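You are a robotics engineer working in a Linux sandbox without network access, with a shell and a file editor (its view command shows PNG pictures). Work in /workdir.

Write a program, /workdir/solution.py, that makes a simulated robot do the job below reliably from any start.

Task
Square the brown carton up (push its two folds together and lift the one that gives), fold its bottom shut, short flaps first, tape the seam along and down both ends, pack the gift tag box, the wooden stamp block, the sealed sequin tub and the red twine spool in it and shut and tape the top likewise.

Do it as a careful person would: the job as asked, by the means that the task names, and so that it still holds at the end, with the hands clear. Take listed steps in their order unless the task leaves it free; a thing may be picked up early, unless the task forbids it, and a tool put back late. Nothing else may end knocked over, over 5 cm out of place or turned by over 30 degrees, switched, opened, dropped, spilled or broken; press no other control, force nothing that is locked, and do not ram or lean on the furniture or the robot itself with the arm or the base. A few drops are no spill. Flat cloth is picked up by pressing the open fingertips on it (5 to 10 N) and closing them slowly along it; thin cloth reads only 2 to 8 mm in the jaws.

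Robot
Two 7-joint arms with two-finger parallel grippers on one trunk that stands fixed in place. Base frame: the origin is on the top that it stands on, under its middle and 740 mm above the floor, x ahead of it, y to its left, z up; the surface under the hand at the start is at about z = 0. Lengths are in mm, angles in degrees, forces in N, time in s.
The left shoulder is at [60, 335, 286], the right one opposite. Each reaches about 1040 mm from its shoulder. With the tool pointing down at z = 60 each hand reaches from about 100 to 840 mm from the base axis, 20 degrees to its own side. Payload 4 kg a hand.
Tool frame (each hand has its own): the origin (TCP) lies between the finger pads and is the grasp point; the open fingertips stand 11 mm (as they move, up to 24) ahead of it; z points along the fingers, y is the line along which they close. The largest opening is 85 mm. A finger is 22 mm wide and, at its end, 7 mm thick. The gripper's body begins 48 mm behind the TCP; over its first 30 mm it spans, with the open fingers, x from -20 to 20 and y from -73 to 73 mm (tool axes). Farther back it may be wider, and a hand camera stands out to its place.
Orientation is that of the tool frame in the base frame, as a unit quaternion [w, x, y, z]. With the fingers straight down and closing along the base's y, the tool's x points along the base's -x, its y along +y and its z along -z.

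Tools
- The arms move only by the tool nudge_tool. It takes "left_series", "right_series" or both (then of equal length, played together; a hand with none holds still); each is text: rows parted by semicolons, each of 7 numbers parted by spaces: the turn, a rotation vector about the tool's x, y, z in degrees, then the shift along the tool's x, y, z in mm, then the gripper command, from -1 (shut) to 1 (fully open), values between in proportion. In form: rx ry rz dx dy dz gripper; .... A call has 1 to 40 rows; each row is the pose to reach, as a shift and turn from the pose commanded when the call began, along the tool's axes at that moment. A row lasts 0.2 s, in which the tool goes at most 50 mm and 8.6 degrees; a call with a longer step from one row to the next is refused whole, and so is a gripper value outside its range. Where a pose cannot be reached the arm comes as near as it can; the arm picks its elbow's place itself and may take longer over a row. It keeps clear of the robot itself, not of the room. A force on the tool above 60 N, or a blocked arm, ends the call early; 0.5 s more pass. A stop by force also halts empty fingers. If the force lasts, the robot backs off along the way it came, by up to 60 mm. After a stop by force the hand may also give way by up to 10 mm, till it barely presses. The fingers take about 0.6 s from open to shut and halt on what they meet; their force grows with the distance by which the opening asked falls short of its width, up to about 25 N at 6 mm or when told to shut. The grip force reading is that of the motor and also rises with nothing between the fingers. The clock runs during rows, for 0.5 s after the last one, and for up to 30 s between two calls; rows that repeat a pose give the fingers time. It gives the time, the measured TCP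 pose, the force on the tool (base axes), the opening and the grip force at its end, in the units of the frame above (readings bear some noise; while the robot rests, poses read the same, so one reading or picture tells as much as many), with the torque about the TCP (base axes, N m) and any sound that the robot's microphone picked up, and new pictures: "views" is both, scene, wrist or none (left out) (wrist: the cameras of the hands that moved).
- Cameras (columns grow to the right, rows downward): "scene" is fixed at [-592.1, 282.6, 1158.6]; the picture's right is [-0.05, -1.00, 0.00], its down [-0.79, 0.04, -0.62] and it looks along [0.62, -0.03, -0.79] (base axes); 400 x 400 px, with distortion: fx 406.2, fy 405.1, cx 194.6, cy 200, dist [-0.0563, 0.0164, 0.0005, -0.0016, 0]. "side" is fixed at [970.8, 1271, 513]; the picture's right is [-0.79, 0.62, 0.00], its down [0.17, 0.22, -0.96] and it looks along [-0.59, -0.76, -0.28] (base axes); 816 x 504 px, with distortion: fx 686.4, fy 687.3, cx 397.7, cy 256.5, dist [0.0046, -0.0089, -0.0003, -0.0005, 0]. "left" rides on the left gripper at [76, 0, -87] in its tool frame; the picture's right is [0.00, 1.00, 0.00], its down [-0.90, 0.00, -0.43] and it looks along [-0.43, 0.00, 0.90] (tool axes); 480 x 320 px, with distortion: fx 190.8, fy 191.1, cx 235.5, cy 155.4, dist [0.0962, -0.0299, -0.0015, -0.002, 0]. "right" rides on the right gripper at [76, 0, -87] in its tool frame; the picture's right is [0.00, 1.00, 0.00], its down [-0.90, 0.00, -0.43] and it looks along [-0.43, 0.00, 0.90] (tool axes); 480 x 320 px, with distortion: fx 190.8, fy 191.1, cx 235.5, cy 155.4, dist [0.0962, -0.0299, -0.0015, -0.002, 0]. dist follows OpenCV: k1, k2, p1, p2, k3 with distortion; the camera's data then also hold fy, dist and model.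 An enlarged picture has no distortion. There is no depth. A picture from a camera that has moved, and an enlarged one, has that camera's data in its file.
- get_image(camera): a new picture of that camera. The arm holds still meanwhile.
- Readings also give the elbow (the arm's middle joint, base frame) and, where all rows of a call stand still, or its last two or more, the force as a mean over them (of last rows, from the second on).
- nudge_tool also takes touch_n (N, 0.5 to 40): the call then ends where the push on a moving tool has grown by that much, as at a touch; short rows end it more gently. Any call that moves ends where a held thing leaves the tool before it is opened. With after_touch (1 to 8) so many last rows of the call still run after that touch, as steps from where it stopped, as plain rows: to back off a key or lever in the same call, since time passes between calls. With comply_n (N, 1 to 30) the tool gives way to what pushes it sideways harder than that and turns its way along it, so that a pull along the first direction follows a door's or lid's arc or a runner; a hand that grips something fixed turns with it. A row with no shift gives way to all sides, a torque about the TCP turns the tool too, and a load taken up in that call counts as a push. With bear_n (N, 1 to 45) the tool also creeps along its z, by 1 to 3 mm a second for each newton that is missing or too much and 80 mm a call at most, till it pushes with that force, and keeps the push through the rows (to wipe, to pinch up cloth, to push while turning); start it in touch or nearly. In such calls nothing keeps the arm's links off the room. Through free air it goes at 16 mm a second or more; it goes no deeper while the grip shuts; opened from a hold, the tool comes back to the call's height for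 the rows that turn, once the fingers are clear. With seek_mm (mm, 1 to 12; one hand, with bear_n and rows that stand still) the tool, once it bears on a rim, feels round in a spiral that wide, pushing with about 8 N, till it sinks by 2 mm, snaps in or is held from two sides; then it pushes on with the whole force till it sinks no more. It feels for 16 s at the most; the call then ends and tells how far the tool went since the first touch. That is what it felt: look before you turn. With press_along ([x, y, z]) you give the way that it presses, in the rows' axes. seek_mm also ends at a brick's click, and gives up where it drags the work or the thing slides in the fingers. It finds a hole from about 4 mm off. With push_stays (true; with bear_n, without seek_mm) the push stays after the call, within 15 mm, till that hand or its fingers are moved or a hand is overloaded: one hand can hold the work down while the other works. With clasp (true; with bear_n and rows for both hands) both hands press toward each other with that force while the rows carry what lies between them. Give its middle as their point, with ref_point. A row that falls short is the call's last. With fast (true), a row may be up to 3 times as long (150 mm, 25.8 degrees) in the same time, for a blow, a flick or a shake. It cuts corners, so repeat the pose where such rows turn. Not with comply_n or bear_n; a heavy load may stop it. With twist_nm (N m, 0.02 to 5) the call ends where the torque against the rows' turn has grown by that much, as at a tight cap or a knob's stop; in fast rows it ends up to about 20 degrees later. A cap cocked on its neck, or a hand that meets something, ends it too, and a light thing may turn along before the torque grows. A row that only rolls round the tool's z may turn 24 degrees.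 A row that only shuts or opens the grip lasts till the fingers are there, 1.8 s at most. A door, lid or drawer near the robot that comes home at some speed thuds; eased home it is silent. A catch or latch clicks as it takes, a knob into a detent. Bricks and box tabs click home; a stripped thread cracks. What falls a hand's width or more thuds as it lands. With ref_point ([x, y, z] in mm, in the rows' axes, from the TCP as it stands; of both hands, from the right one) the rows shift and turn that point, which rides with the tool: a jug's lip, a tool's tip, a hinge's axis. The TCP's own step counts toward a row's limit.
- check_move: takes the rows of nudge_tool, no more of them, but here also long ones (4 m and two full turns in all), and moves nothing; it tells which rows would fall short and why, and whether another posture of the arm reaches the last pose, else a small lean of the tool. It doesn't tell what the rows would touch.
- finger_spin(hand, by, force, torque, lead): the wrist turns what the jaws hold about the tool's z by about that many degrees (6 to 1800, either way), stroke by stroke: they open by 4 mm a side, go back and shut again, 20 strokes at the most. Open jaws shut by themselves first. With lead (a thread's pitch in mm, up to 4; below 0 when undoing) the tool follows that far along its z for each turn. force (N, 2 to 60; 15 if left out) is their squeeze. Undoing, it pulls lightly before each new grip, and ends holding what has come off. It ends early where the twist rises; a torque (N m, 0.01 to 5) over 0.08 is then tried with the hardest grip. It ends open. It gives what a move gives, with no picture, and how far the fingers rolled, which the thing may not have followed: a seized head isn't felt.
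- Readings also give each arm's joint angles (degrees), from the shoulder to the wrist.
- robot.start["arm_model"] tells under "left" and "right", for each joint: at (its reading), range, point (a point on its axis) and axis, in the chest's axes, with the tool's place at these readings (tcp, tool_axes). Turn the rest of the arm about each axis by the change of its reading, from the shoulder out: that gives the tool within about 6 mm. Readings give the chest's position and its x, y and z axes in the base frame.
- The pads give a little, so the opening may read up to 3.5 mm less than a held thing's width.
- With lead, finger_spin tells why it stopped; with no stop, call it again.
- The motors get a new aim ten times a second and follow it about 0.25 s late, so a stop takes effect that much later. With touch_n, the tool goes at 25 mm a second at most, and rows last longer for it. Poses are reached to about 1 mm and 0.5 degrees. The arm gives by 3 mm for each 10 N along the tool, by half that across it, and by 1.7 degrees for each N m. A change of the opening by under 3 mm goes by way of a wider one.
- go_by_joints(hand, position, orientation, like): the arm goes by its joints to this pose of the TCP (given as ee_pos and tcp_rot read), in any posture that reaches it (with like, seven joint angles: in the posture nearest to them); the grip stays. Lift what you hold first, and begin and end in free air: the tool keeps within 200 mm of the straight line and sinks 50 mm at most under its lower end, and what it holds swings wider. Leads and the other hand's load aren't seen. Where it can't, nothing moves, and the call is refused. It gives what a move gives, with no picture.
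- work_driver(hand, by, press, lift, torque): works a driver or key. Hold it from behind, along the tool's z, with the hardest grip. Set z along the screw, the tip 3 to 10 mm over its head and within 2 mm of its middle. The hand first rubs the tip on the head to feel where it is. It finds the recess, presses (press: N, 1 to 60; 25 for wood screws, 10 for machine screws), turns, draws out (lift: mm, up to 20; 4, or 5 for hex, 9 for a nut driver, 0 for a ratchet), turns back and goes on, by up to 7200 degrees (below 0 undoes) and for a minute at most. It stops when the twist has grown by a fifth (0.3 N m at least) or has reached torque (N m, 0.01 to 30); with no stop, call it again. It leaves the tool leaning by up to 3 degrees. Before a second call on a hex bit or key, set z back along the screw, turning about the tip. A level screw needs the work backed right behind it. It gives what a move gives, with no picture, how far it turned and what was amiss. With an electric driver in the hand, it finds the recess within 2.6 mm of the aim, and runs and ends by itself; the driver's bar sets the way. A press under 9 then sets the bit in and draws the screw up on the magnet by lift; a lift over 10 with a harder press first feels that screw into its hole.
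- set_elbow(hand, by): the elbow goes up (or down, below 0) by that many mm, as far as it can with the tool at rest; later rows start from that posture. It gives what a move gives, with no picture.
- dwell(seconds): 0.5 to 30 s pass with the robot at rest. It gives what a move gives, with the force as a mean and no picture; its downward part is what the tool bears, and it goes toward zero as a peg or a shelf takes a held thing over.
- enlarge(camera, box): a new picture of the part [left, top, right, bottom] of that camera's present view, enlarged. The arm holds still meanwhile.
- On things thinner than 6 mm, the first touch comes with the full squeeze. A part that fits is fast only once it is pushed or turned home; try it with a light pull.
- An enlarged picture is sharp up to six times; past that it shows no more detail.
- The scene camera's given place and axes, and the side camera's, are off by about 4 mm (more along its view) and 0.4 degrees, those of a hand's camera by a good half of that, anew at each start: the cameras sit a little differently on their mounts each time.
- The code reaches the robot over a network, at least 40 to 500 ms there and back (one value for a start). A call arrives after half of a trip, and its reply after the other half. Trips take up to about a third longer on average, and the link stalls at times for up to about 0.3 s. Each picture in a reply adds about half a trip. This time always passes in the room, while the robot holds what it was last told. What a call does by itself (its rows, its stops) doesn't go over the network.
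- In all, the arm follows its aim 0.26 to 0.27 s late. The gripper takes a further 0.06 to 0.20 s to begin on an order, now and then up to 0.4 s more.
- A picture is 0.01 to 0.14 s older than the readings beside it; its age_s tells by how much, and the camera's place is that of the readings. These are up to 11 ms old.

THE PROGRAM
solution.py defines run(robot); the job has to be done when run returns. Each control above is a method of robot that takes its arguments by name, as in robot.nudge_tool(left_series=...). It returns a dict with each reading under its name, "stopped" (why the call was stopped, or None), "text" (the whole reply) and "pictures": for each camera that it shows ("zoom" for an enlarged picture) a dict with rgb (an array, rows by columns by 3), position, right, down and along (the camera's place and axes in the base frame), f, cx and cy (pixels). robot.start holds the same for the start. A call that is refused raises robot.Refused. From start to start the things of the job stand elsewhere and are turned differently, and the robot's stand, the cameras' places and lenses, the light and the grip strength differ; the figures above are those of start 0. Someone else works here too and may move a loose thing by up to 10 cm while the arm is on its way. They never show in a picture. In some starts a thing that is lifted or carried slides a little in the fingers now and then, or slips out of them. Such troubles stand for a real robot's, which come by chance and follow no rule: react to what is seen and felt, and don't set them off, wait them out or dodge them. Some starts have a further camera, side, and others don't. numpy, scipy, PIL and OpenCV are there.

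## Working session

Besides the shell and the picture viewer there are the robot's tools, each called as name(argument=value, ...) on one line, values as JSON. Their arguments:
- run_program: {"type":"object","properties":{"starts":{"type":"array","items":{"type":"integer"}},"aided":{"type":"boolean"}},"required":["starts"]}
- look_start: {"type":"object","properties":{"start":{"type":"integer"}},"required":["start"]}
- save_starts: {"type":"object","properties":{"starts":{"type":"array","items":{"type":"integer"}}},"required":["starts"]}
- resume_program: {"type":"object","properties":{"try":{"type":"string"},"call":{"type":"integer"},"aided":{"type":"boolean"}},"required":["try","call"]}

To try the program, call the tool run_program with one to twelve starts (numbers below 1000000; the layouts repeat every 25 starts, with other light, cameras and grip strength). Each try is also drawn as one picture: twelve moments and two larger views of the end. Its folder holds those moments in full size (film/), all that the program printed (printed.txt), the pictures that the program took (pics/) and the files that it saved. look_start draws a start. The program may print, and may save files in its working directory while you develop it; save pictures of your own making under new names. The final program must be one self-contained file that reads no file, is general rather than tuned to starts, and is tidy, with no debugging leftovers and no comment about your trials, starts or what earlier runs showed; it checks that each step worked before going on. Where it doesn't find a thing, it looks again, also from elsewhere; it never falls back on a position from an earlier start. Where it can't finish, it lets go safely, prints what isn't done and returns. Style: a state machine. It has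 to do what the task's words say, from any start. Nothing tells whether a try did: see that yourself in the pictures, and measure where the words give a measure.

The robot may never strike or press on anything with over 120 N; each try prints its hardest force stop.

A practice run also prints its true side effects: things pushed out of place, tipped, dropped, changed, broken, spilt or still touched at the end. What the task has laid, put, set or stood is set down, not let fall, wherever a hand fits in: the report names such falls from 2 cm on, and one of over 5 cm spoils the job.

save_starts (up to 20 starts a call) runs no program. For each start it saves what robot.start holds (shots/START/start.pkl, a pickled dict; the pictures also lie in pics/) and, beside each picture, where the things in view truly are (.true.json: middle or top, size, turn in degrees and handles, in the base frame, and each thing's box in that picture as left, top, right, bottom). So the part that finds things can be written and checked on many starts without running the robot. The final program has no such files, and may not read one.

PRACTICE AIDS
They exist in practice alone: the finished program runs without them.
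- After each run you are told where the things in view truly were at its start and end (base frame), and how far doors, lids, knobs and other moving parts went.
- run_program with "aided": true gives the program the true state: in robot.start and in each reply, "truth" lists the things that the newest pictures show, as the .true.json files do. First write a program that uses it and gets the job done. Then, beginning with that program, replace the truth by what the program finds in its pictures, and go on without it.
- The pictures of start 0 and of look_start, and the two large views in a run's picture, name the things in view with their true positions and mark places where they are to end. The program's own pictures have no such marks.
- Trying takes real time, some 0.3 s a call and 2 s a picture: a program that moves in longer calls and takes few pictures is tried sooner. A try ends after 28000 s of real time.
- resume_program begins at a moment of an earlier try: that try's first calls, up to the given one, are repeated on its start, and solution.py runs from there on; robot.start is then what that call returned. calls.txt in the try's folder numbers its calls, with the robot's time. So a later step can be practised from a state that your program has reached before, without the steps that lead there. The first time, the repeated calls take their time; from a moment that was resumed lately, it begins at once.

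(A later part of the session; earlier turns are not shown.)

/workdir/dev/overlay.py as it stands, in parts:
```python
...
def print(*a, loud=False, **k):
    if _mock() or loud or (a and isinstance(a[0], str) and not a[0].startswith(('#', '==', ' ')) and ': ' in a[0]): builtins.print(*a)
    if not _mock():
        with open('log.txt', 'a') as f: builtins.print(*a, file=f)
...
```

```bash
cd /workdir && python3 -m py_compile solution.py && (python3 -m pyflakes solution.py 2>&1 | head); grep -n "# dev" solution.py | head; grep -n -i "open(\|pickle\|truth" solution.py | head; cp -r src /tmp/src_0541; cp solution.py /tmp/sol_0541.py; diff <(cat /tmp/src_0340/g_job.py) src/g_job.py | head -300
```

```text
python3.13: No module named pyflakes
190a191,200
>     def reach_flaps(self, poses_for):
>         """Takes each hand over its flap. Its poses depend on its side, 1 for the left, and on its spin. Gives them."""
>         paths = {}
>         for hand, side in ((self.left, 1), (self.right, -1)):
>             choices = [poses_for(side, spin) for spin in (0, 45, -45, 90, -90)]
>             choices = [[shifted(poses[0], UP * 70), *poses] for poses in choices]
>             paths[hand] = self.rig.choose(hand, choices, ignoring=('carton', 'other arm'))
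>         self.reach_both(paths, ('carton',))
>         return paths
> 
281c291,295
<         rig.go(hand, *[shifted(pose, sunk) for pose in poses[1:]], mm=15, deg=3, bear_n=10)
---
>         try:
>             rig.go(hand, *[shifted(pose, sunk) for pose in poses[1:]], mm=15, deg=3, bear_n=10)
>         finally:
>             self.carton = slid_to(way, poses, hand.pose)
>             self.furnish()
283,284d296
<         self.carton = way[len(poses) - 1]
<         self.furnish()
309d320
<         goal = way[len(poses) - 1]
316c327,332
<         rig.go(hand, *[pose[:2] for pose in poses[1:]], mm=12, deg=3)
---
>         try:
>             rig.go(hand, *[pose[:2] for pose in poses[1:]], mm=12, deg=3)
>         finally:
>             self.tray = slid_to(way, poses, hand.pose)
>             self.items = {name: self.tray.along_with(tray, spot) for name, spot in self.items.items()}
>             self.furnish()
319,320d334
<         self.tray, self.items = goal, {name: goal.along_with(tray, spot) for name, spot in self.items.items()}
<         self.furnish()
458c472
<         rig.go(hand, *down[1:], mm=20)
---
>         rig.go(hand, *down[1:], touch_n=15)
479c493
<         self.strokes, self.unchecked = 0, False
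---
>         self.slides, self.strokes, self.unchecked = 0, 0, False
653c667,668
<         if self.opened > 8 or flat.near(goal, 18, 4) and apart(flat.outline(*FLAT), self.floor.leaflet) > 5:
---
>         close = flat.near(goal, 12 + 3 * self.slides, 2 + 2 * self.slides)
>         if self.opened > 8 or close and apart(flat.outline(*FLAT), self.floor.leaflet) > 5:
655c670
<         way = self.floor.way(FLAT, flat, goal, [self.tray.outline(*TRAY)])
---
>         way, self.slides = self.floor.flat_way(flat, goal, [self.tray.outline(*TRAY)]), self.slides + 1
706c721,722
<         rig.go(left, shifted(left.pose, flat.x * 25 + UP * 15), shifted(left.pose, flat.x * 60 + UP * 180), mm=25)
---
>         rig.move({left: [shifted(left.pose, flat.x * x + UP * up) for x, up in ((25, 15), (60, 180))],
>                   right: [shifted(right.pose, flat.x * x + UP * up) for x, up in ((-10, 10), (-25, 50))]}, mm=25)
737,748c753,758
<         """Bends the long flaps outward a little, so that the short ones pass between them."""
<         carton, middle = self.carton, STANCES[self.stance][0]
<         for hand, side, angle in zip((self.left, self.right), (1, -1), self.flaps[2:]):
<             orientations = [leaning(heading(carton.yaw + lean), 12 * side, camera=heading(carton.yaw + camera))
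<                             for lean, camera in itertools.product((0, 60), (90, -90))]
<             choices = [edge_poses(carton, middle, side, x * side, orientation, angle, -12)
<                        for x, orientation in itertools.product((30, 60), orientations)]
<             above, *poses = self.rig.choose(hand, [[shifted(poses[0], UP * 40), *poses] for poses in choices],
<                                             ignoring=('carton', 'other arm'), enough=12)
<             self.reach(hand, [above, *poses], ignoring=('carton',))
<             self.draw_flap(hand, poses)
<             self.rise(hand, 50)
---
>         """Bends both long flaps outward at once, so that the short ones pass between them."""
>         middle, first = STANCES[self.stance][0], np.clip(max(self.flaps[2:]), 0, 25) + 20
>         paths = self.reach_flaps(lambda side, spin: splay_poses(self.carton, middle, side, spin, first))
>         if not self.rig.move(paths, mm=10, touch_n=12):
>             self.rig.wait(4)
>         self.rig.move({hand: [shifted(hand.pose, UP * 70)] for hand in paths}, mm=20)
756,761c766
<         paths = {}
<         for hand, side in zip(hands, (1, -1)):
<             choices = [short_flap_poses(carton, middle, side, spin, last) for spin in (0, 45, -45, 90, -90)]
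<             choices = [[shifted(poses[0], UP * 70), *poses] for poses in choices]
<             paths[hand] = rig.choose(hand, choices, ignoring=('carton', 'other arm'))
<         self.reach_both(paths, ('carton',))
---
>         paths = self.reach_flaps(lambda side, spin: short_flap_poses(carton, middle, side, spin, last))
780c785
<             edge = edge_poses(carton, middle, -1, x, orientation, back, 42) if standing else []
---
>             edge = edge_poses(carton, middle, x, orientation, back, 42) if standing else []
885,886c890,891
<         roller((-wall - 14, lid - TAIL, -30))
<         if not roller((-wall + 16, lid - TAIL, -30), touch_n=3):
---
>         roller((-wall - 14, lid - TAIL, -36))
>         if not roller((-wall + 22, lid - TAIL, -36), touch_n=3):
888c893
<         near = (left.pose[0] - roller_pose(carton, 0, lid - TAIL, -30, self.tilt, self.hold)[0]) @ carton.x
---
>         near = (left.pose[0] - roller_pose(carton, 0, lid - TAIL, -36, self.tilt, self.hold)[0]) @ carton.x
1008c1013
<         places = [(item.place + by, 5) for by in (0, -5, 4)]
---
>         places = [(item.place + by, SLID) for by in (0, -5, 4)]
1015c1020,1021
<             if self.set_down(hand, down, 14 + item.support) < leeway:
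---
>             height = self.set_down(hand, down, 14 + item.support)
>             if height < leeway:
1018c1024,1025
<             self.look_at_carton()
---
>             if height > LID:
>                 self.look_at_carton()
1030c1037,1038
<         goal = self.floor.nearest_free(STANDING, carton, [hull(np.r_[tray, self.tray_home.outline(*TRAY)])])
---
>         lane = hull(np.r_[tray, self.tray_home.outline(*TRAY)])
>         goal = carton if apart(carton.outline(*STANDING), lane) > 3 else self.floor.siding(carton, lane)
```

run_program(starts=[323,314,306,312,316,305,302,303,307,311,315,318])

```text
start 323: the program ran to its end; ended at 1625 s after 591 calls; force stops 0; side effects: none; picture: runs/085_start323/film.png
truly, at the start (base frame, mm): brown carton middle [151.0, -161.0, 2.0], turned -84.0 degrees; gift tag box middle [289.0, 165.0, 20.0], turned 177.0 degrees; brown carton inside top [106.0, -165.0, 79.0], turned -84.0 degrees; wooden stamp block middle [352.0, 329.0, 16.0], turned 170.0 degrees; sealed sequin tub middle [259.0, 334.0, 29.0], turned 174.0 degrees; red twine spool middle [288.0, 251.0, 34.0], turned -6.0 degrees; carton leaflet middle [408.0, -210.0, 133.0], turned -78.0 degrees; order tray middle [299.0, 255.0, 5.0], turned 174.0 degrees; brown carton front top flap middle [239.0, -152.0, 2.0], turned to 0.0 degrees (shut 90.0, open 0.0); brown carton left top flap middle [232.0, -118.0, 8.0], turned to 0.0 degrees (shut 90.0, open 0.0); brown carton back top flap middle [254.0, -301.0, 11.0], turned to 0.0 degrees (shut 90.0, open 0.0); brown carton left wall middle [147.0, -126.0, 8.0], turned to 2.0 degrees (shut 90.0, open 0.0); brown carton back wall middle [166.0, -310.0, 11.0], turned to 178.0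 degrees (shut 90.0, open 0.0)
truly, at the end (base frame, mm): brown carton middle [242.0, -48.0, 52.0], turned -109.0 degrees; gift tag box middle [186.0, 23.0, 23.0], turned -108.0 degrees; brown carton inside top [169.0, -23.0, 8.0], turned -109.0 degrees; wooden stamp block middle [189.0, 26.0, 51.0], turned -109.0 degrees; sealed sequin tub middle [142.0, -108.0, 32.0], turned -165.0 degrees; brown carton back top flap middle [131.0, -17.0, 103.0], turned to 90.2 degrees (shut 90.0, open 0.0); brown carton front top flap middle [206.0, -36.0, 103.0], turned to 90.3 degrees (shut 90.0, open 0.0); order tray middle [289.0, 253.0, 5.0], turned 174.0 degrees; brown carton right top flap middle [143.0, -96.0, 99.0], turned to 90.0 degrees (shut 90.0, open 0.0); brown carton left top flap middle [193.0, 43.0, 99.0], turned to 90.0 degrees (shut 90.0, open 0.0); brown carton left wall middle [204.0, 80.0, 52.0], turned to 87.4 degrees (shut 90.0, open 0.0); brown carton back wall middle [94.0, -5.0, 52.0], turned to 92.6 degrees (shut 90.0, open 0.0); brown carton right wall middle [132.0, -132.0, 52.0], turned to 87.4 degrees (shut 90.0, open 0.0); brown carton left bottom flap middle [193.0, 43.0, 5.0], turned to 89.7 degrees (shut 90.0, open 0.0); brown carton back bottom flap middle [131.0, -17.0, 2.0], turned to 90.0 degrees (shut 90.0, open 0.0); brown carton front bottom flap middle [206.0, -36.0, 2.0], turned to 90.0 degrees (shut 90.0, open 0.0)
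truly, parts that move: brown carton front top flap turns from 90 (shut) to 0 (open) degrees: 0 at the start, -0.4 to 90.3 on the way, 90.3 at the end; brown carton left top flap turns from 90 (shut) to 0 (open) degrees: 0 at the start, 0 to 113.2 on the way, 90 at the end; brown carton back top flap turns from 90 (shut) to 0 (open) degrees: 0 at the start, -2.5 to 90.3 on the way, 90.2 at the end; brown carton left wall turns from 90 (shut) to 0 (open) degrees: 2 at the start, 2 to 135.1 on the way, 87.4 at the end; brown carton back wall turns from 90 (shut) to 0 (open) degrees: 178 at the start, 45 to 178 on the way, 92.6 at the end; brown carton left bottom flap turns from 90 (shut) to 0 (open) degrees: 0 at the start, 0 to 131.9 on the way, 89.7 at the end; brown carton front bottom flap turns from 90 (shut) to 0 (open) degrees: 0 at the start, 0 to 90.3 on the way, 90 at the end; brown carton back bottom flap turns from 90 (shut) to 0 (open) degrees: 0 at the start, 0 to 90.4 on the way, 90 at the end
The carton is packed, shut and taped.

start 314: the program ran to its end; ended at 1236 s after 451 calls; force stops 0; side effects: none; picture: runs/085_start314/film.png
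truly, at the start (base frame, mm): brown carton middle [155.0, 193.0, 2.0], turned -120.0 degrees; gift tag box middle [474.0, 425.0, 20.0], turned -146.0 degrees; brown carton inside top [116.0, 216.0, 79.0], turned -120.0 degrees; wooden stamp block middle [425.0, 594.0, 16.0], turned -153.0 degrees; sealed sequin tub middle [348.0, 542.0, 29.0], turned -149.0 degrees; red twine spool middle [421.0, 493.0, 34.0], turned 31.0 degrees; carton leaflet middle [367.0, -6.0, 133.0], turned -126.0 degrees; order tray middle [427.0, 502.0, 5.0], turned -149.0 degrees; brown carton back top flap middle [156.0, 19.0, 11.0], turned to 0.0 degrees (shut 90.0, open 0.0)
truly, at the end (base frame, mm): brown carton middle [352.0, 195.0, 52.0], turned -138.0 degrees; gift tag box middle [336.0, 285.0, 23.0], turned -138.0 degrees; brown carton inside top [300.0, 252.0, 8.0], turned -138.0 degrees; wooden stamp block middle [341.0, 287.0, 51.0], turned -138.0 degrees; sealed sequin tub middle [236.0, 191.0, 32.0], turned -167.0 degrees; red twine spool middle [275.0, 229.0, 37.0], turned 43.0 degrees; brown carton right top flap middle [243.0, 201.0, 99.0], turned to 89.9 degrees (shut 90.0, open 0.0); brown carton back top flap middle [270.0, 277.0, 103.0], turned to 90.1 degrees (shut 90.0, open 0.0); brown carton front top flap middle [326.0, 223.0, 103.0], turned to 90.2 degrees (shut 90.0, open 0.0); brown carton right wall middle [215.0, 175.0, 52.0], turned to 87.9 degrees (shut 90.0, open 0.0); brown carton back wall middle [245.0, 305.0, 52.0], turned to 92.1 degrees (shut 90.0, open 0.0); brown carton left top flap middle [354.0, 298.0, 99.0], turned to 89.9 degrees (shut 90.0, open 0.0); order tray middle [424.0, 504.0, 5.0], turned -149.0 degrees; brown carton back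 bottom flap middle [270.0, 277.0, 2.0], turned to 90.0 degrees (shut 90.0, open 0.0); brown carton left wall middle [381.0, 325.0, 52.0], turned to 87.9 degrees (shut 90.0, open 0.0); brown carton front bottom flap middle [326.0, 223.0, 2.0], turned to 90.0 degrees (shut 90.0, open 0.0)
truly, parts that move: brown carton back top flap turns from 90 (shut) to 0 (open) degrees: 0 at the start, -1.6 to 90.4 on the way, 90.1 at the end; brown carton left wall turns from 90 (shut) to 0 (open) degrees: 2 at the start, 2 to 135.1 on the way, 87.9 at the end; brown carton left top flap turns from 90 (shut) to 0 (open) degrees: 0 at the start, 0 to 112.9 on the way, 89.9 at the end; brown carton front top flap turns from 90 (shut) to 0 (open) degrees: 0 at the start, 0 to 90.3 on the way, 90.2 at the end; brown carton left bottom flap turns from 90 (shut) to 0 (open) degrees: 0 at the start, 0 to 130.4 on the way, 89.7 at the end; brown carton back wall turns from 90 (shut) to 0 (open) degrees: 178 at the start, 45 to 178 on the way, 92.1 at the end; brown carton front bottom flap turns from 90 (shut) to 0 (open) degrees: 0 at the start, 0 to 90.4 on the way, 90 at the end; brown carton back bottom flap turns from 90 (shut) to 0 (open) degrees: 0 at the start, 0 to 90.3 on the way, 90 at the end
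The carton is packed, shut and taped.

start 306: the program ran to its end; ended at 1529 s after 571 calls; force stops 0; side effects: none; picture: runs/085_start306/film.png
truly, at the start (base frame, mm): brown carton middle [165.0, -130.0, 2.0], turned -100.0 degrees; gift tag box middle [340.0, 172.0, 20.0], turned -140.0 degrees; brown carton inside top [121.0, -122.0, 79.0], turned -100.0 degrees; wooden stamp block middle [274.0, 335.0, 16.0], turned -147.0 degrees; sealed sequin tub middle [203.0, 275.0, 29.0], turned -143.0 degrees; red twine spool middle [281.0, 234.0, 34.0], turned 37.0 degrees; carton leaflet middle [461.0, -212.0, 133.0], turned -97.0 degrees; brown carton left top flap middle [255.0, -111.0, 8.0], turned to 0.0 degrees (shut 90.0, open 0.0); brown carton front top flap middle [252.0, -146.0, 2.0], turned to 0.0 degrees (shut 90.0, open 0.0); order tray middle [286.0, 244.0, 5.0], turned -143.0 degrees; brown carton left wall middle [171.0, -96.0, 8.0], turned to 2.0 degrees (shut 90.0, open 0.0); brown carton back top flap middle [225.0, -294.0, 11.0], turned to 0.0 degrees (shut 90.0, open 0.0); brown carton back wall middle [138.0, -278.0, 11.0], turned to 178.0 degrees (shut 90.0, open 0.0); brown carton left bottom flap middle [88.0, -80.0, 8.0], turned to 0.0 degrees (shut 90.0, open 0.0); brown carton front bottom flap middle [78.0, -114.0, 2.0], turned to 0.0 degrees (shut 90.0, open 0.0)
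truly, at the end (base frame, mm): brown carton middle [260.0, -96.0, 52.0], turned -138.0 degrees; gift tag box middle [247.0, -6.0, 23.0], turned -138.0 degrees; brown carton inside top [209.0, -39.0, 8.0], turned -138.0 degrees; wooden stamp block middle [248.0, -6.0, 51.0], turned -139.0 degrees; sealed sequin tub middle [143.0, -98.0, 32.0], turned -170.0 degrees; red twine spool middle [184.0, -59.0, 36.0], turned 12.0 degrees; brown carton back top flap middle [178.0, -14.0, 103.0], turned to 90.1 degrees (shut 90.0, open 0.0); brown carton front top flap middle [234.0, -68.0, 103.0], turned to 90.3 degrees (shut 90.0, open 0.0); order tray middle [281.0, 238.0, 5.0], turned -144.0 degrees; brown carton right top flap middle [150.0, -89.0, 99.0], turned to 90.0 degrees (shut 90.0, open 0.0); brown carton left top flap middle [262.0, 7.0, 99.0], turned to 90.0 degrees (shut 90.0, open 0.0); brown carton left wall middle [290.0, 34.0, 52.0], turned to 87.4 degrees (shut 90.0, open 0.0); brown carton back wall middle [153.0, 14.0, 52.0], turned to 92.6 degrees (shut 90.0, open 0.0); brown carton right wall middle [123.0, -115.0, 52.0], turned to 87.4 degrees (shut 90.0, open 0.0); brown carton left bottom flap middle [262.0, 7.0, 5.0], turned to 89.7 degrees (shut 90.0, open 0.0); brown carton back bottom flap middle [178.0, -14.0, 2.0], turned to 90.0 degrees (shut 90.0, open 0.0)
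truly, parts that move: brown carton left top flap turns from 90 (shut) to 0 (open) degrees: 0 at the start, 0 to 113.1 on the way, 90 at the end; brown carton front top flap turns from 90 (shut) to 0 (open) degrees: 0 at the start, 0 to 90.3 on the way, 90.3 at the end; brown carton left wall turns from 90 (shut) to 0 (open) degrees: 2 at the start, 2 to 135.1 on the way, 87.4 at the end; brown carton back top flap turns from 90 (shut) to 0 (open) degrees: 0 at the start, -3 to 90.3 on the way, 90.1 at the end; brown carton back wall turns from 90 (shut) to 0 (open) degrees: 178 at the start, 45 to 178 on the way, 92.6 at the end; brown carton left bottom flap turns from 90 (shut) to 0 (open) degrees: 0 at the start, 0 to 138.7 on the way, 89.7 at the end; brown carton front bottom flap turns from 90 (shut) to 0 (open) degrees: 0 at the start, 0 to 90.3 on the way, 90 at the end; brown carton back bottom flap turns from 90 (shut) to 0 (open) degrees: 0 at the start, 0 to 90.3 on the way, 90 at the end
The carton is packed, shut and taped.

start 312: the program ran to its end; ended at 1754 s after 609 calls; force stops 0; side effects: none; picture: runs/085_start312/film.png
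truly, at the start (base frame, mm): brown carton middle [113.0, 198.0, 2.0], turned -135.0 degrees; gift tag box middle [383.0, 548.0, 20.0], turned -2.0 degrees; brown carton inside top [82.0, 230.0, 79.0], turned -135.0 degrees; wooden stamp block middle [323.0, 382.0, 16.0], turned -9.0 degrees; sealed sequin tub middle [416.0, 379.0, 29.0], turned -5.0 degrees; red twine spool middle [385.0, 462.0, 34.0], turned 175.0 degrees; carton leaflet middle [325.0, -14.0, 133.0], turned -135.0 degrees; order tray middle [375.0, 458.0, 5.0], turned -5.0 degrees
truly, at the end (base frame, mm): brown carton middle [277.0, 121.0, 52.0], turned -138.0 degrees; gift tag box middle [262.0, 210.0, 23.0], turned 43.0 degrees; brown carton inside top [225.0, 178.0, 8.0], turned -138.0 degrees; wooden stamp block middle [264.0, 214.0, 51.0], turned -47.0 degrees; sealed sequin tub middle [158.0, 119.0, 32.0], turned -20.0 degrees; red twine spool middle [202.0, 155.0, 36.0], turned 162.0 degrees; order tray middle [371.0, 459.0, 5.0], turned -5.0 degrees; brown carton left top flap middle [279.0, 224.0, 99.0], turned to 89.9 degrees (shut 90.0, open 0.0); brown carton left wall middle [306.0, 251.0, 52.0], turned to 87.5 degrees (shut 90.0, open 0.0); carton leaflet middle [325.0, -14.0, 133.0], turned -135.0 degrees; brown carton back top flap middle [195.0, 202.0, 103.0], turned to 90.1 degrees (shut 90.0, open 0.0); brown carton left bottom flap middle [279.0, 224.0, 5.0], turned to 89.7 degrees (shut 90.0, open 0.0); brown carton front top flap middle [251.0, 149.0, 103.0], turned to 90.3 degrees (shut 90.0, open 0.0); brown carton back wall middle [169.0, 230.0, 52.0], turned to 92.5 degrees (shut 90.0, open 0.0); brown carton back bottom flap middle [195.0, 202.0, 2.0], turned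 to 90.0 degrees (shut 90.0, open 0.0)
truly, parts that move: brown carton left top flap turns from 90 (shut) to 0 (open) degrees: 0 at the start, 0 to 113.4 on the way, 89.9 at the end; brown carton left wall turns from 90 (shut) to 0 (open) degrees: 2 at the start, 2 to 135.1 on the way, 87.5 at the end; brown carton front top flap turns from 90 (shut) to 0 (open) degrees: 0 at the start, -1 to 90.3 on the way, 90.3 at the end; brown carton back top flap turns from 90 (shut) to 0 (open) degrees: 0 at the start, -3.1 to 90.3 on the way, 90.1 at the end; brown carton left bottom flap turns from 90 (shut) to 0 (open) degrees: 0 at the start, 0 to 132.8 on the way, 89.7 at the end; brown carton back wall turns from 90 (shut) to 0 (open) degrees: 178 at the start, 45 to 178 on the way, 92.5 at the end; brown carton front bottom flap turns from 90 (shut) to 0 (open) degrees: 0 at the start, 0 to 90.4 on the way, 90 at the end; brown carton back bottom flap turns from 90 (shut) to 0 (open) degrees: 0 at the start, -0.6 to 90.3 on the way, 90 at the end
hold_seam: the load slipped out of the fingers
bring_gun: the handle is not in the fingers
take_gun: the fingers land on the tape gun
take_gun: the fingers land on the tape gun
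The carton is packed, shut and taped.

start 316: the program ran to its end; ended at 1433 s after 542 calls; force stops 0; side effects: none; picture: runs/085_start316/film.png
truly, at the start (base frame, mm): brown carton middle [101.0, 151.0, 2.0], turned -147.0 degrees; gift tag box middle [472.0, 479.0, 20.0], turned -65.0 degrees; brown carton inside top [76.0, 189.0, 79.0], turned -147.0 degrees; wooden stamp block middle [297.0, 459.0, 16.0], turned -72.0 degrees; sealed sequin tub middle [336.0, 374.0, 29.0], turned -68.0 degrees; red twine spool middle [397.0, 439.0, 34.0], turned 112.0 degrees; carton leaflet middle [293.0, -38.0, 133.0], turned -122.0 degrees; order tray middle [388.0, 446.0, 5.0], turned -68.0 degrees
truly, at the end (base frame, mm): brown carton middle [281.0, 125.0, 52.0], turned -138.0 degrees; gift tag box middle [266.0, 216.0, 23.0], turned -137.0 degrees; brown carton inside top [229.0, 182.0, 8.0], turned -138.0 degrees; wooden stamp block middle [274.0, 219.0, 51.0], turned -137.0 degrees; sealed sequin tub middle [164.0, 118.0, 32.0], turned -47.0 degrees; red twine spool middle [209.0, 161.0, 36.0], turned 132.0 degrees; carton leaflet middle [297.0, -44.0, 133.0], turned -130.0 degrees; order tray middle [390.0, 443.0, 5.0], turned -68.0 degrees; brown carton left top flap middle [283.0, 228.0, 99.0], turned to 90.0 degrees (shut 90.0, open 0.0); brown carton left wall middle [310.0, 255.0, 52.0], turned to 87.4 degrees (shut 90.0, open 0.0); brown carton back top flap middle [199.0, 207.0, 103.0], turned to 90.1 degrees (shut 90.0, open 0.0); brown carton front top flap middle [255.0, 154.0, 103.0], turned to 90.3 degrees (shut 90.0, open 0.0); brown carton left bottom flap middle [283.0, 228.0, 5.0], turned to 89.7 degrees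 (shut 90.0, open 0.0); brown carton back wall middle [173.0, 235.0, 52.0], turned to 92.6 degrees (shut 90.0, open 0.0); brown carton right top flap middle [171.0, 132.0, 99.0], turned to 90.0 degrees (shut 90.0, open 0.0); brown carton back bottom flap middle [199.0, 207.0, 2.0], turned to 90.0 degrees (shut 90.0, open 0.0)
truly, parts that move: brown carton left top flap turns from 90 (shut) to 0 (open) degrees: 0 at the start, 0 to 112.7 on the way, 90 at the end; brown carton left wall turns from 90 (shut) to 0 (open) degrees: 2 at the start, 2 to 135.1 on the way, 87.4 at the end; brown carton front top flap turns from 90 (shut) to 0 (open) degrees: 0 at the start, -0.2 to 90.3 on the way, 90.3 at the end; brown carton left bottom flap turns from 90 (shut) to 0 (open) degrees: 0 at the start, 0 to 140.5 on the way, 89.7 at the end; brown carton front bottom flap turns from 90 (shut) to 0 (open) degrees: 0 at the start, 0 to 90.3 on the way, 90 at the end; brown carton back top flap turns from 90 (shut) to 0 (open) degrees: 0 at the start, -3.3 to 90.3 on the way, 90.1 at the end; brown carton back wall turns from 90 (shut) to 0 (open) degrees: 178 at the start, 45 to 178 on the way, 92.6 at the end; brown carton back bottom flap turns from 90 (shut) to 0 (open) degrees: 0 at the start, 0 to 90.3 on the way, 90 at the end
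clear_tray: the rim is not in the fingers
The carton is packed, shut and taped.

start 305: the program ran to its end; ended at 1409 s after 500 calls; force stops 0; side effects: none; picture: runs/085_start305/film.png
truly, at the start (base frame, mm): brown carton middle [88.0, 186.0, 2.0], turned -140.0 degrees; gift tag box middle [466.0, 504.0, 20.0], turned -71.0 degrees; brown carton inside top [59.0, 220.0, 79.0], turned -140.0 degrees; wooden stamp block middle [291.0, 501.0, 16.0], turned -78.0 degrees; sealed sequin tub middle [321.0, 413.0, 29.0], turned -74.0 degrees; red twine spool middle [387.0, 471.0, 34.0], turned 106.0 degrees; carton leaflet middle [293.0, -11.0, 133.0], turned -128.0 degrees; order tray middle [380.0, 480.0, 5.0], turned -74.0 degrees
truly, at the end (base frame, mm): brown carton middle [281.0, 148.0, 52.0], turned -124.0 degrees; gift tag box middle [244.0, 232.0, 23.0], turned 57.0 degrees; brown carton inside top [217.0, 191.0, 8.0], turned -124.0 degrees; wooden stamp block middle [244.0, 231.0, 51.0], turned -123.0 degrees; sealed sequin tub middle [166.0, 115.0, 32.0], turned -34.0 degrees; red twine spool middle [197.0, 166.0, 36.0], turned 146.0 degrees; order tray middle [377.0, 476.0, 5.0], turned -73.0 degrees; carton leaflet middle [300.0, -20.0, 133.0], turned -135.0 degrees; brown carton left top flap middle [257.0, 248.0, 99.0], turned to 90.0 degrees (shut 90.0, open 0.0); brown carton left wall middle [276.0, 281.0, 52.0], turned to 87.4 degrees (shut 90.0, open 0.0); brown carton front top flap middle [249.0, 169.0, 103.0], turned to 90.3 degrees (shut 90.0, open 0.0); brown carton left bottom flap middle [257.0, 248.0, 5.0], turned to 89.7 degrees (shut 90.0, open 0.0); brown carton back top flap middle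 [181.0, 206.0, 103.0], turned to 90.2 degrees (shut 90.0, open 0.0); brown carton back wall middle [149.0, 228.0, 52.0], turned to 92.6 degrees (shut 90.0, open 0.0)
truly, parts that move: brown carton left top flap turns from 90 (shut) to 0 (open) degrees: 0 at the start, 0 to 114.5 on the way, 90 at the end; brown carton front top flap turns from 90 (shut) to 0 (open) degrees: 0 at the start, -0.3 to 90.3 on the way, 90.3 at the end; brown carton left wall turns from 90 (shut) to 0 (open) degrees: 2 at the start, 2 to 135.1 on the way, 87.4 at the end; brown carton back wall turns from 90 (shut) to 0 (open) degrees: 178 at the start, 45 to 178 on the way, 92.6 at the end; brown carton left bottom flap turns from 90 (shut) to 0 (open) degrees: 0 at the start, 0 to 137.3 on the way, 89.7 at the end; brown carton front bottom flap turns from 90 (shut) to 0 (open) degrees: 0 at the start, 0 to 90.4 on the way, 90 at the end; brown carton back top flap turns from 90 (shut) to 0 (open) degrees: 0 at the start, -0.8 to 90.3 on the way, 90.2 at the end; brown carton back bottom flap turns from 90 (shut) to 0 (open) degrees: 0 at the start, -0.2 to 90.3 on the way, 90 at the end
The carton is packed, shut and taped.

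start 302: the program ran to its end; ended at 1278 s after 503 calls; force stops 1, the hardest at 66 N; side effects: none; picture: runs/085_start302/film.png
truly, at the start (base frame, mm): brown carton middle [161.0, 190.0, 2.0], turned -144.0 degrees; gift tag box middle [467.0, 375.0, 20.0], turned -161.0 degrees; brown carton inside top [135.0, 226.0, 79.0], turned -144.0 degrees; wooden stamp block middle [465.0, 550.0, 16.0], turned -168.0 degrees; sealed sequin tub middle [377.0, 521.0, 29.0], turned -164.0 degrees; red twine spool middle [435.0, 454.0, 34.0], turned 16.0 degrees; carton leaflet middle [357.0, -53.0, 133.0], turned -116.0 degrees; order tray middle [443.0, 461.0, 5.0], turned -164.0 degrees
truly, at the end (base frame, mm): brown carton middle [324.0, 165.0, 52.0], turned -139.0 degrees; gift tag box middle [311.0, 254.0, 23.0], turned -138.0 degrees; brown carton inside top [273.0, 223.0, 8.0], turned -139.0 degrees; wooden stamp block middle [312.0, 258.0, 51.0], turned -137.0 degrees; sealed sequin tub middle [207.0, 164.0, 32.0], turned -167.0 degrees; red twine spool middle [249.0, 200.0, 36.0], turned 12.0 degrees; order tray middle [438.0, 465.0, 5.0], turned -164.0 degrees; carton leaflet middle [359.0, -60.0, 133.0], turned -116.0 degrees; brown carton left top flap middle [327.0, 268.0, 99.0], turned to 90.0 degrees (shut 90.0, open 0.0); brown carton left wall middle [355.0, 294.0, 52.0], turned to 87.4 degrees (shut 90.0, open 0.0); brown carton back top flap middle [243.0, 248.0, 103.0], turned to 90.2 degrees (shut 90.0, open 0.0); brown carton front top flap middle [299.0, 194.0, 103.0], turned to 90.3 degrees (shut 90.0, open 0.0); brown carton left bottom flap middle [327.0, 268.0, 5.0], turned to 89.7 degrees (shut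 90.0, open 0.0); brown carton back wall middle [218.0, 276.0, 52.0], turned to 92.6 degrees (shut 90.0, open 0.0); brown carton back bottom flap middle [243.0, 248.0, 2.0], turned to 90.0 degrees (shut 90.0, open 0.0); brown carton front bottom flap middle [299.0, 194.0, 2.0], turned to 90.0 degrees (shut 90.0, open 0.0)
truly, parts that move: brown carton left top flap turns from 90 (shut) to 0 (open) degrees: 0 at the start, 0 to 111.9 on the way, 90 at the end; brown carton left wall turns from 90 (shut) to 0 (open) degrees: 2 at the start, 2 to 135.1 on the way, 87.4 at the end; brown carton front top flap turns from 90 (shut) to 0 (open) degrees: 0 at the start, 0 to 90.3 on the way, 90.3 at the end; brown carton back wall turns from 90 (shut) to 0 (open) degrees: 178 at the start, 45 to 178 on the way, 92.6 at the end; brown carton left bottom flap turns from 90 (shut) to 0 (open) degrees: 0 at the start, 0 to 134.8 on the way, 89.7 at the end; brown carton front bottom flap turns from 90 (shut) to 0 (open) degrees: 0 at the start, 0 to 90.3 on the way, 90 at the end; brown carton back top flap turns from 90 (shut) to 0 (open) degrees: 0 at the start, -3.6 to 90.3 on the way, 90.2 at the end; brown carton back bottom flap turns from 90 (shut) to 0 (open) degrees: 0 at the start, 0 to 90.3 on the way, 90 at the end
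place_flat: stopped in row 2 (right hand): the force on the tool passed its limit at 66 N (the readings are from after the stop)
The carton is packed, shut and taped.

start 303: the program ran to its end; ended at 1174 s after 469 calls; force stops 0; side effects: none; picture: runs/085_start303/film.png
truly, at the start (base frame, mm): brown carton middle [113.0, 198.0, 2.0], turned -135.0 degrees; gift tag box middle [264.0, 372.0, 20.0], turned 107.0 degrees; brown carton inside top [82.0, 230.0, 79.0], turned -135.0 degrees; wooden stamp block middle [440.0, 370.0, 16.0], turned 100.0 degrees; sealed sequin tub middle [412.0, 459.0, 29.0], turned 104.0 degrees; red twine spool middle [344.0, 402.0, 34.0], turned -76.0 degrees; carton leaflet middle [325.0, -14.0, 133.0], turned -135.0 degrees; order tray middle [351.0, 394.0, 5.0], turned 104.0 degrees
truly, at the end (base frame, mm): brown carton middle [617.0, 185.0, 52.0], turned -139.0 degrees; gift tag box middle [604.0, 275.0, 23.0], turned -138.0 degrees; brown carton inside top [566.0, 243.0, 8.0], turned -139.0 degrees; wooden stamp block middle [604.0, 277.0, 51.0], turned 42.0 degrees; sealed sequin tub middle [500.0, 185.0, 32.0], turned 131.0 degrees; red twine spool middle [539.0, 222.0, 37.0], turned -49.0 degrees; brown carton back top flap middle [536.0, 268.0, 103.0], turned to 90.1 degrees (shut 90.0, open 0.0); brown carton back wall middle [510.0, 297.0, 52.0], turned to 92.6 degrees (shut 90.0, open 0.0); order tray middle [358.0, 390.0, 5.0], turned 104.0 degrees; brown carton right top flap middle [507.0, 194.0, 99.0], turned to 89.9 degrees (shut 90.0, open 0.0); carton leaflet middle [325.0, -14.0, 133.0], turned -135.0 degrees; brown carton left top flap middle [620.0, 288.0, 99.0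], turned to 89.9 degrees (shut 90.0, open 0.0); brown carton front top flap middle [591.0, 214.0, 103.0], turned to 90.2 degrees (shut 90.0, open 0.0); brown carton right wall middle [479.0, 167.0, 52.0], turned to 87.4 degrees (shut 90.0, open 0.0); brown carton back bottom flap middle [536.0, 268.0, 2.0], turned to 90.0 degrees (shut 90.0, open 0.0); brown carton left wall middle [648.0, 315.0, 52.0], turned to 87.4 degrees (shut 90.0, open 0.0)
truly, parts that move: brown carton left top flap turns from 90 (shut) to 0 (open) degrees: 0 at the start, 0 to 109.6 on the way, 89.9 at the end; brown carton left wall turns from 90 (shut) to 0 (open) degrees: 2 at the start, 2 to 135.1 on the way, 87.4 at the end; brown carton front top flap turns from 90 (shut) to 0 (open) degrees: 0 at the start, -0.2 to 90.3 on the way, 90.2 at the end; brown carton left bottom flap turns from 90 (shut) to 0 (open) degrees: 0 at the start, 0 to 133.2 on the way, 89.7 at the end; brown carton back top flap turns from 90 (shut) to 0 (open) degrees: 0 at the start, -4.1 to 90.4 on the way, 90.1 at the end; brown carton back wall turns from 90 (shut) to 0 (open) degrees: 178 at the start, 45 to 178 on the way, 92.6 at the end; brown carton front bottom flap turns from 90 (shut) to 0 (open) degrees: 0 at the start, 0 to 90.4 on the way, 90 at the end; brown carton back bottom flap turns from 90 (shut) to 0 (open) degrees: 0 at the start, -1.6 to 90.3 on the way, 90 at the end
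The carton is packed, shut and taped.

start 307: the program ran to its end; ended at 1263 s after 463 calls; force stops 0; side effects: none; picture: runs/085_start307/film.png
truly, at the start (base frame, mm): brown carton middle [78.0, 163.0, 2.0], turned -135.0 degrees; gift tag box middle [242.0, 450.0, 20.0], turned 120.0 degrees; brown carton inside top [46.0, 194.0, 79.0], turned -135.0 degrees; wooden stamp block middle [413.0, 488.0, 16.0], turned 113.0 degrees; sealed sequin tub middle [366.0, 569.0, 29.0], turned 117.0 degrees; red twine spool middle [313.0, 498.0, 34.0], turned -63.0 degrees; carton leaflet middle [290.0, -49.0, 133.0], turned -135.0 degrees; order tray middle [322.0, 491.0, 5.0], turned 117.0 degrees
truly, at the end (base frame, mm): brown carton middle [283.0, 97.0, 52.0], turned -135.0 degrees; gift tag box middle [266.0, 185.0, 23.0], turned 45.0 degrees; brown carton inside top [229.0, 152.0, 8.0], turned -135.0 degrees; wooden stamp block middle [265.0, 187.0, 51.0], turned 135.0 degrees; sealed sequin tub middle [167.0, 86.0, 32.0], turned 134.0 degrees; red twine spool middle [204.0, 130.0, 37.0], turned -47.0 degrees; order tray middle [322.0, 486.0, 5.0], turned 118.0 degrees; carton leaflet middle [290.0, -49.0, 133.0], turned -135.0 degrees; brown carton front top flap middle [256.0, 124.0, 103.0], turned to 90.3 degrees (shut 90.0, open 0.0); brown carton left top flap middle [280.0, 200.0, 99.0], turned to 90.0 degrees (shut 90.0, open 0.0); brown carton left wall middle [306.0, 228.0, 52.0], turned to 87.4 degrees (shut 90.0, open 0.0); brown carton right top flap middle [173.0, 99.0, 99.0], turned to 90.0 degrees (shut 90.0, open 0.0); brown carton back top flap middle [197.0, 175.0, 103.0], turned to 90.2 degrees (shut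 90.0, open 0.0); brown carton front bottom flap middle [256.0, 124.0, 2.0], turned to 90.0 degrees (shut 90.0, open 0.0); brown carton back wall middle [170.0, 202.0, 52.0], turned to 92.6 degrees (shut 90.0, open 0.0); brown carton left bottom flap middle [280.0, 200.0, 5.0], turned to 89.7 degrees (shut 90.0, open 0.0)
truly, parts that move: brown carton left top flap turns from 90 (shut) to 0 (open) degrees: 0 at the start, 0 to 116.2 on the way, 90 at the end; brown carton left wall turns from 90 (shut) to 0 (open) degrees: 2 at the start, 2 to 135.1 on the way, 87.4 at the end; brown carton front top flap turns from 90 (shut) to 0 (open) degrees: 0 at the start, -0.9 to 90.3 on the way, 90.3 at the end; brown carton left bottom flap turns from 90 (shut) to 0 (open) degrees: 0 at the start, 0 to 130.3 on the way, 89.7 at the end; brown carton back top flap turns from 90 (shut) to 0 (open) degrees: 0 at the start, -3.1 to 90.4 on the way, 90.2 at the end; brown carton back wall turns from 90 (shut) to 0 (open) degrees: 178 at the start, 45 to 178 on the way, 92.6 at the end; brown carton front bottom flap turns from 90 (shut) to 0 (open) degrees: 0 at the start, 0 to 90.3 on the way, 90 at the end; brown carton back bottom flap turns from 90 (shut) to 0 (open) degrees: 0 at the start, 0 to 90.3 on the way, 90 at the end
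The carton is packed, shut and taped.

start 311: the program ran to its end; ended at 1101 s after 444 calls; force stops 0; side effects: none; picture: runs/085_start311/film.png
truly, at the start (base frame, mm): brown carton middle [158.0, 187.0, 2.0], turned -120.0 degrees; gift tag box middle [540.0, 281.0, 20.0], turned -148.0 degrees; brown carton inside top [119.0, 209.0, 79.0], turned -120.0 degrees; wooden stamp block middle [498.0, 452.0, 16.0], turned -155.0 degrees; sealed sequin tub middle [419.0, 403.0, 29.0], turned -151.0 degrees; red twine spool middle [491.0, 351.0, 34.0], turned 29.0 degrees; carton leaflet middle [315.0, -55.0, 133.0], turned -134.0 degrees; brown carton back top flap middle [161.0, 13.0, 11.0], turned to -0.0 degrees (shut 90.0, open 0.0); order tray middle [497.0, 360.0, 5.0], turned -151.0 degrees
truly, at the end (base frame, mm): brown carton middle [339.0, 179.0, 52.0], turned -138.0 degrees; gift tag box middle [324.0, 270.0, 23.0], turned -138.0 degrees; brown carton inside top [288.0, 236.0, 8.0], turned -138.0 degrees; wooden stamp block middle [327.0, 273.0, 51.0], turned 132.0 degrees; sealed sequin tub middle [220.0, 178.0, 32.0], turned -166.0 degrees; red twine spool middle [265.0, 214.0, 36.0], turned 14.0 degrees; brown carton right top flap middle [230.0, 185.0, 99.0], turned to 90.0 degrees (shut 90.0, open 0.0); brown carton front top flap middle [314.0, 207.0, 103.0], turned to 90.3 degrees (shut 90.0, open 0.0); brown carton back top flap middle [257.0, 260.0, 103.0], turned to 90.2 degrees (shut 90.0, open 0.0); brown carton right wall middle [202.0, 159.0, 52.0], turned to 87.4 degrees (shut 90.0, open 0.0); brown carton left top flap middle [341.0, 282.0, 99.0], turned to 90.0 degrees (shut 90.0, open 0.0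); brown carton back wall middle [231.0, 288.0, 52.0], turned to 92.6 degrees (shut 90.0, open 0.0); brown carton left wall middle [368.0, 309.0, 52.0], turned to 87.4 degrees (shut 90.0, open 0.0); order tray middle [496.0, 356.0, 5.0], turned -151.0 degrees; brown carton front bottom flap middle [314.0, 207.0, 2.0], turned to 90.0 degrees (shut 90.0, open 0.0); carton leaflet middle [315.0, -55.0, 133.0], turned -134.0 degrees
truly, parts that move: brown carton back top flap turns from 90 (shut) to 0 (open) degrees: -0 at the start, -3.6 to 90.3 on the way, 90.2 at the end; brown carton left top flap turns from 90 (shut) to 0 (open) degrees: 0 at the start, 0 to 113.2 on the way, 90 at the end; brown carton left wall turns from 90 (shut) to 0 (open) degrees: 2 at the start, 2 to 135.1 on the way, 87.4 at the end; brown carton left bottom flap turns from 90 (shut) to 0 (open) degrees: 0 at the start, 0 to 134 on the way, 89.7 at the end; brown carton front top flap turns from 90 (shut) to 0 (open) degrees: 0 at the start, -0.3 to 90.3 on the way, 90.3 at the end; brown carton back wall turns from 90 (shut) to 0 (open) degrees: 178 at the start, 45 to 178 on the way, 92.6 at the end; brown carton front bottom flap turns from 90 (shut) to 0 (open) degrees: 0 at the start, 0 to 90.3 on the way, 90 at the end; brown carton back bottom flap turns from 90 (shut) to 0 (open) degrees: 0 at the start, 0 to 90.3 on the way, 90 at the end
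The carton is packed, shut and taped.

start 315: the program ran to its end; ended at 1548 s after 595 calls; force stops 0; side effects: none; picture: runs/085_start315/film.png
truly, at the start (base frame, mm): brown carton middle [113.0, 198.0, 2.0], turned -135.0 degrees; gift tag box middle [388.0, 410.0, 20.0], turned 44.0 degrees; brown carton inside top [82.0, 230.0, 79.0], turned -135.0 degrees; wooden stamp block middle [465.0, 252.0, 16.0], turned 37.0 degrees; sealed sequin tub middle [532.0, 317.0, 29.0], turned 41.0 degrees; red twine spool middle [451.0, 353.0, 34.0], turned -139.0 degrees; carton leaflet middle [325.0, -14.0, 133.0], turned -135.0 degrees; order tray middle [447.0, 342.0, 5.0], turned 41.0 degrees
truly, at the end (base frame, mm): brown carton middle [298.0, 162.0, 52.0], turned -139.0 degrees; gift tag box middle [284.0, 252.0, 23.0], turned 41.0 degrees; brown carton inside top [247.0, 220.0, 8.0], turned -139.0 degrees; wooden stamp block middle [290.0, 253.0, 51.0], turned 42.0 degrees; sealed sequin tub middle [179.0, 159.0, 32.0], turned -16.0 degrees; red twine spool middle [222.0, 198.0, 37.0], turned -136.0 degrees; brown carton left top flap middle [301.0, 265.0, 99.0], turned to 90.0 degrees (shut 90.0, open 0.0); brown carton left wall middle [329.0, 292.0, 52.0], turned to 87.4 degrees (shut 90.0, open 0.0); order tray middle [432.0, 345.0, 5.0], turned 41.0 degrees; brown carton front top flap middle [273.0, 191.0, 103.0], turned to 90.3 degrees (shut 90.0, open 0.0); brown carton back top flap middle [217.0, 245.0, 103.0], turned to 90.1 degrees (shut 90.0, open 0.0); brown carton left bottom flap middle [301.0, 265.0, 5.0], turned to 89.7 degrees (shut 90.0, open 0.0); brown carton back wall middle [192.0, 273.0,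 52.0], turned to 92.6 degrees (shut 90.0, open 0.0); carton leaflet middle [325.0, -14.0, 133.0], turned -135.0 degrees; brown carton right top flap middle [189.0, 170.0, 99.0], turned to 90.0 degrees (shut 90.0, open 0.0); brown carton front bottom flap middle [273.0, 191.0, 2.0], turned to 90.0 degrees (shut 90.0, open 0.0)
truly, parts that move: brown carton left top flap turns from 90 (shut) to 0 (open) degrees: 0 at the start, 0 to 111.6 on the way, 90 at the end; brown carton front top flap turns from 90 (shut) to 0 (open) degrees: 0 at the start, 0 to 90.3 on the way, 90.3 at the end; brown carton left wall turns from 90 (shut) to 0 (open) degrees: 2 at the start, 2 to 135.1 on the way, 87.4 at the end; brown carton left bottom flap turns from 90 (shut) to 0 (open) degrees: 0 at the start, 0 to 129.5 on the way, 89.7 at the end; brown carton back top flap turns from 90 (shut) to 0 (open) degrees: 0 at the start, -4.1 to 90.3 on the way, 90.1 at the end; brown carton back wall turns from 90 (shut) to 0 (open) degrees: 178 at the start, 45 to 178 on the way, 92.6 at the end; brown carton front bottom flap turns from 90 (shut) to 0 (open) degrees: 0 at the start, 0 to 90.4 on the way, 90 at the end; brown carton back bottom flap turns from 90 (shut) to 0 (open) degrees: 0 at the start, 0 to 90.3 on the way, 90 at the end
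tape: the tape does not take
put_gun_down: the load slipped out of the fingers
The carton is packed, shut and taped.

start 318: the program ran to its end; ended at 1303 s after 484 calls; force stops 0; side effects: none; picture: runs/085_start318/film.png
truly, at the start (base frame, mm): brown carton middle [117.0, 155.0, 2.0], turned -160.0 degrees; gift tag box middle [350.0, 473.0, 20.0], turned 152.0 degrees; brown carton inside top [102.0, 197.0, 79.0], turned -160.0 degrees; wooden stamp block middle [476.0, 596.0, 16.0], turned 145.0 degrees; sealed sequin tub middle [393.0, 639.0, 29.0], turned 149.0 degrees; red twine spool middle [385.0, 551.0, 34.0], turned -31.0 degrees; carton leaflet middle [332.0, -55.0, 133.0], turned -137.0 degrees; order tray middle [396.0, 550.0, 5.0], turned 149.0 degrees
truly, at the end (base frame, mm): brown carton middle [363.0, 210.0, 52.0], turned -138.0 degrees; gift tag box middle [349.0, 300.0, 23.0], turned -138.0 degrees; brown carton inside top [313.0, 267.0, 8.0], turned -138.0 degrees; wooden stamp block middle [351.0, 302.0, 51.0], turned 131.0 degrees; sealed sequin tub middle [244.0, 207.0, 32.0], turned 129.0 degrees; red twine spool middle [286.0, 245.0, 37.0], turned -49.0 degrees; brown carton right top flap middle [254.0, 217.0, 99.0], turned to 90.0 degrees (shut 90.0, open 0.0); brown carton back top flap middle [282.0, 292.0, 103.0], turned to 90.2 degrees (shut 90.0, open 0.0); brown carton front top flap middle [338.0, 238.0, 103.0], turned to 90.3 degrees (shut 90.0, open 0.0); brown carton right wall middle [226.0, 191.0, 52.0], turned to 87.4 degrees (shut 90.0, open 0.0); brown carton left top flap middle [366.0, 313.0, 99.0], turned to 90.0 degrees (shut 90.0, open 0.0); brown carton back wall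 middle [257.0, 320.0, 52.0], turned to 92.6 degrees (shut 90.0, open 0.0); order tray middle [391.0, 548.0, 5.0], turned 148.0 degrees; brown carton right bottom flap middle [254.0, 217.0, 5.0], turned to 89.7 degrees (shut 90.0, open 0.0); brown carton left wall middle [394.0, 339.0, 52.0], turned to 87.4 degrees (shut 90.0, open 0.0); brown carton back bottom flap middle [282.0, 292.0, 2.0], turned to 90.0 degrees (shut 90.0, open 0.0)
truly, parts that move: brown carton left wall turns from 90 (shut) to 0 (open) degrees: 2 at the start, 2 to 135.1 on the way, 87.4 at the end; brown carton left bottom flap turns from 90 (shut) to 0 (open) degrees: 0 at the start, 0 to 131.8 on the way, 89.7 at the end; brown carton left top flap turns from 90 (shut) to 0 (open) degrees: 0 at the start, 0 to 112.5 on the way, 90 at the end; brown carton front bottom flap turns from 90 (shut) to 0 (open) degrees: 0 at the start, 0 to 90.2 on the way, 90 at the end; brown carton front top flap turns from 90 (shut) to 0 (open) degrees: 0 at the start, -0.2 to 90.4 on the way, 90.3 at the end; brown carton back wall turns from 90 (shut) to 0 (open) degrees: 178 at the start, 45 to 178 on the way, 92.6 at the end; brown carton back bottom flap turns from 90 (shut) to 0 (open) degrees: 0 at the start, 0 to 90.3 on the way, 90 at the end; brown carton right bottom flap turns from 90 (shut) to 0 (open) degrees: -0 at the start, -0 to 136.1 on the way, 89.7 at the end
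hold_seam: the load slipped out of the fingers
The carton is packed, shut and taped.
```

```bash
cd /workdir && ls runs/085_start323 runs/085_start323/film && cat dev/vis.py | head -40 && python3 -c "
from PIL import Image
im=Image.open('runs/085_start323/film.png'); print(im.size)
import glob
for f in sorted(glob.glob('runs/085_start323/film/*')): print(f, Image.open(f).size)
"; ls runs/085_start323/pics | tail -12
```

```text
runs/085_start323:
calls.txt
film
film.png
pics
printed.txt
solution.py

runs/085_start323/film:
00_0s.png
01_56s.png
02_98s.png
03_169s.png
04_244s.png
05_344s.png
06_571s.png
07_799s.png
08_1042s.png
09_1236s.png
10_1448s.png
11_1625s.png
exec(open('/workdir/dev/off.py').read())
from PIL import Image, ImageDraw
def views(kind, pat='0[4-9]*'):
    out=[]
    for f in sorted(glob.glob('/workdir/runs/%s/v*_%s.pkl'%(pat,kind))):
        v=pickle.load(open(f,'rb')); v['file']=f; v['tag']=f.split('/')[-2].replace('_start','s')+':'+f.split('/')[-1][1:4]
        v['args']={k:(Spot(x[1],x[2]) if isinstance(x,tuple) and x[0]=='spot' else x) for k,x in v['args'].items()}; out.append(v)
    return out
def sheet(ims,tags=None,cols=4,scale=1,out='/workdir/dev/m.png'):
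    ims=[Image.fromarray(np.uint8(np.clip(i,0,255))).convert('RGB') for i in ims]
    if scale!=1: ims=[i.resize((int(i.width*scale),int(i.height*scale)),Image.LANCZOS) for i in ims]
    w=max(i.width for i in ims); h=max(i.height for i in ims); W=Image.new('RGB',(w*min(cols,len(ims)),h*-(-len(ims)//cols)))
    for k,i in enumerate(ims):
        W.paste(i,(k%cols*w,k//cols*h))
        if tags: d=ImageDraw.Draw(W); d.rectangle((k%cols*w,k//cols*h,k%cols*w+6*len(tags[k])+4,k//cols*h+12),fill='black'); d.text((k%cols*w+2,k//cols*h),tags[k],fill='yellow')
    W.save(out)
import warnings; warnings.simplefilter('ignore')
def sp(t,turn=0): return Spot(t['centre'],t['yaw']+turn)
def draw(s,parts,spot,im=None,c=(0,0,255)):
    im=np.ascontiguousarray(np.clip(s.rgb*170,0,255).astype(np.uint8)) if im is None else im
    if spot is not None:
        o=Outline(s,parts,spot,4)
        for x,y in np.round(s.pixels(o.points(parts,spot))).astype(int):
            if 0<=x<im.shape[1] and 0<=y<im.shape[0]: im[y,x:x+2]=c
    return im
def err(a,b,period=360): return np.r_[b.local(a.centre)[:2],wrap(a.yaw-b.yaw,period)]
def report(name,R):
    ok=[r for r in R if r[1] is not None]; E=np.array([r[2] for r in ok])
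    print(name,'found %d/%d'%(len(ok),len(R)),'mean',np.median(E,0),'p90',np.percentile(abs(E),90,axis=0),'max',abs(E).max(0),'share p10/50',np.percentile([r[1].share*100 for r in ok],[10,50]).round(),'doubt p90',np.percentile([r[1].doubt[:3] for r in ok],90,axis=0))
    print('   missing',[r[0] for r in R if r[1] is None][:14]); print('   off',[(r[0],r[2].round().astype(int).tolist(),round(r[1].share,2)) for r in ok if abs(r[2][:2]).max()>7 or abs(r[2][2])>5][:10])
rng=np.random.default_rng(0)
def jitter(s,mm,deg): return s.moved(*rng.uniform(-mm,mm,2)*.7,rng.uniform(-deg,deg))
CAM=np.array([(0,1,0),(-cos(25.5),0,-sin(25.5)),(-sin(25.5),0,cos(25.5))]).T
def eye_sight(view):
    s=Sight(view); R=s.axes@CAM.T; return Eye().sight(view,(s.position-R@HAND_CAMERA,R),85)
def true_carton(v):
    t=v['all']['brown carton']; guess=v['args']['guess']; s=Spot(t['centre'], guess.yaw + wrap(t['yaw'] - guess.yaw, 180))
    return s.moved(-75*cos(v['all'].get('brown carton left wall', {}).get('now', 90)), {'bottom up': -77, 'upright': 77}.get(v['args']['stance'], 0))
def flaps(v):
    w='bottom' if v['args']['stance'] in('bottom up',) else 'top'
(1280, 1000)
runs/085_start323/film/00_0s.png (640, 400)
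runs/085_start323/film/01_56s.png (640, 400)
runs/085_start323/film/02_98s.png (640, 400)
runs/085_start323/film/03_169s.png (640, 400)
runs/085_start323/film/04_244s.png (640, 400)
runs/085_start323/film/05_344s.png (640, 400)
runs/085_start323/film/06_571s.png (640, 400)
runs/085_start323/film/07_799s.png (640, 400)
runs/085_start323/film/08_1042s.png (640, 400)
runs/085_start323/film/09_1236s.png (640, 400)
runs/085_start323/film/10_1448s.png (640, 400)
runs/085_start323/film/11_1625s.png (640, 400)
581_right.json
581_right.png
602_right.json
602_right.png
605_left.json
605_left.png
621_right.json
621_right.png
623_left.json
623_left.png
646_left.json
646_left.png
```

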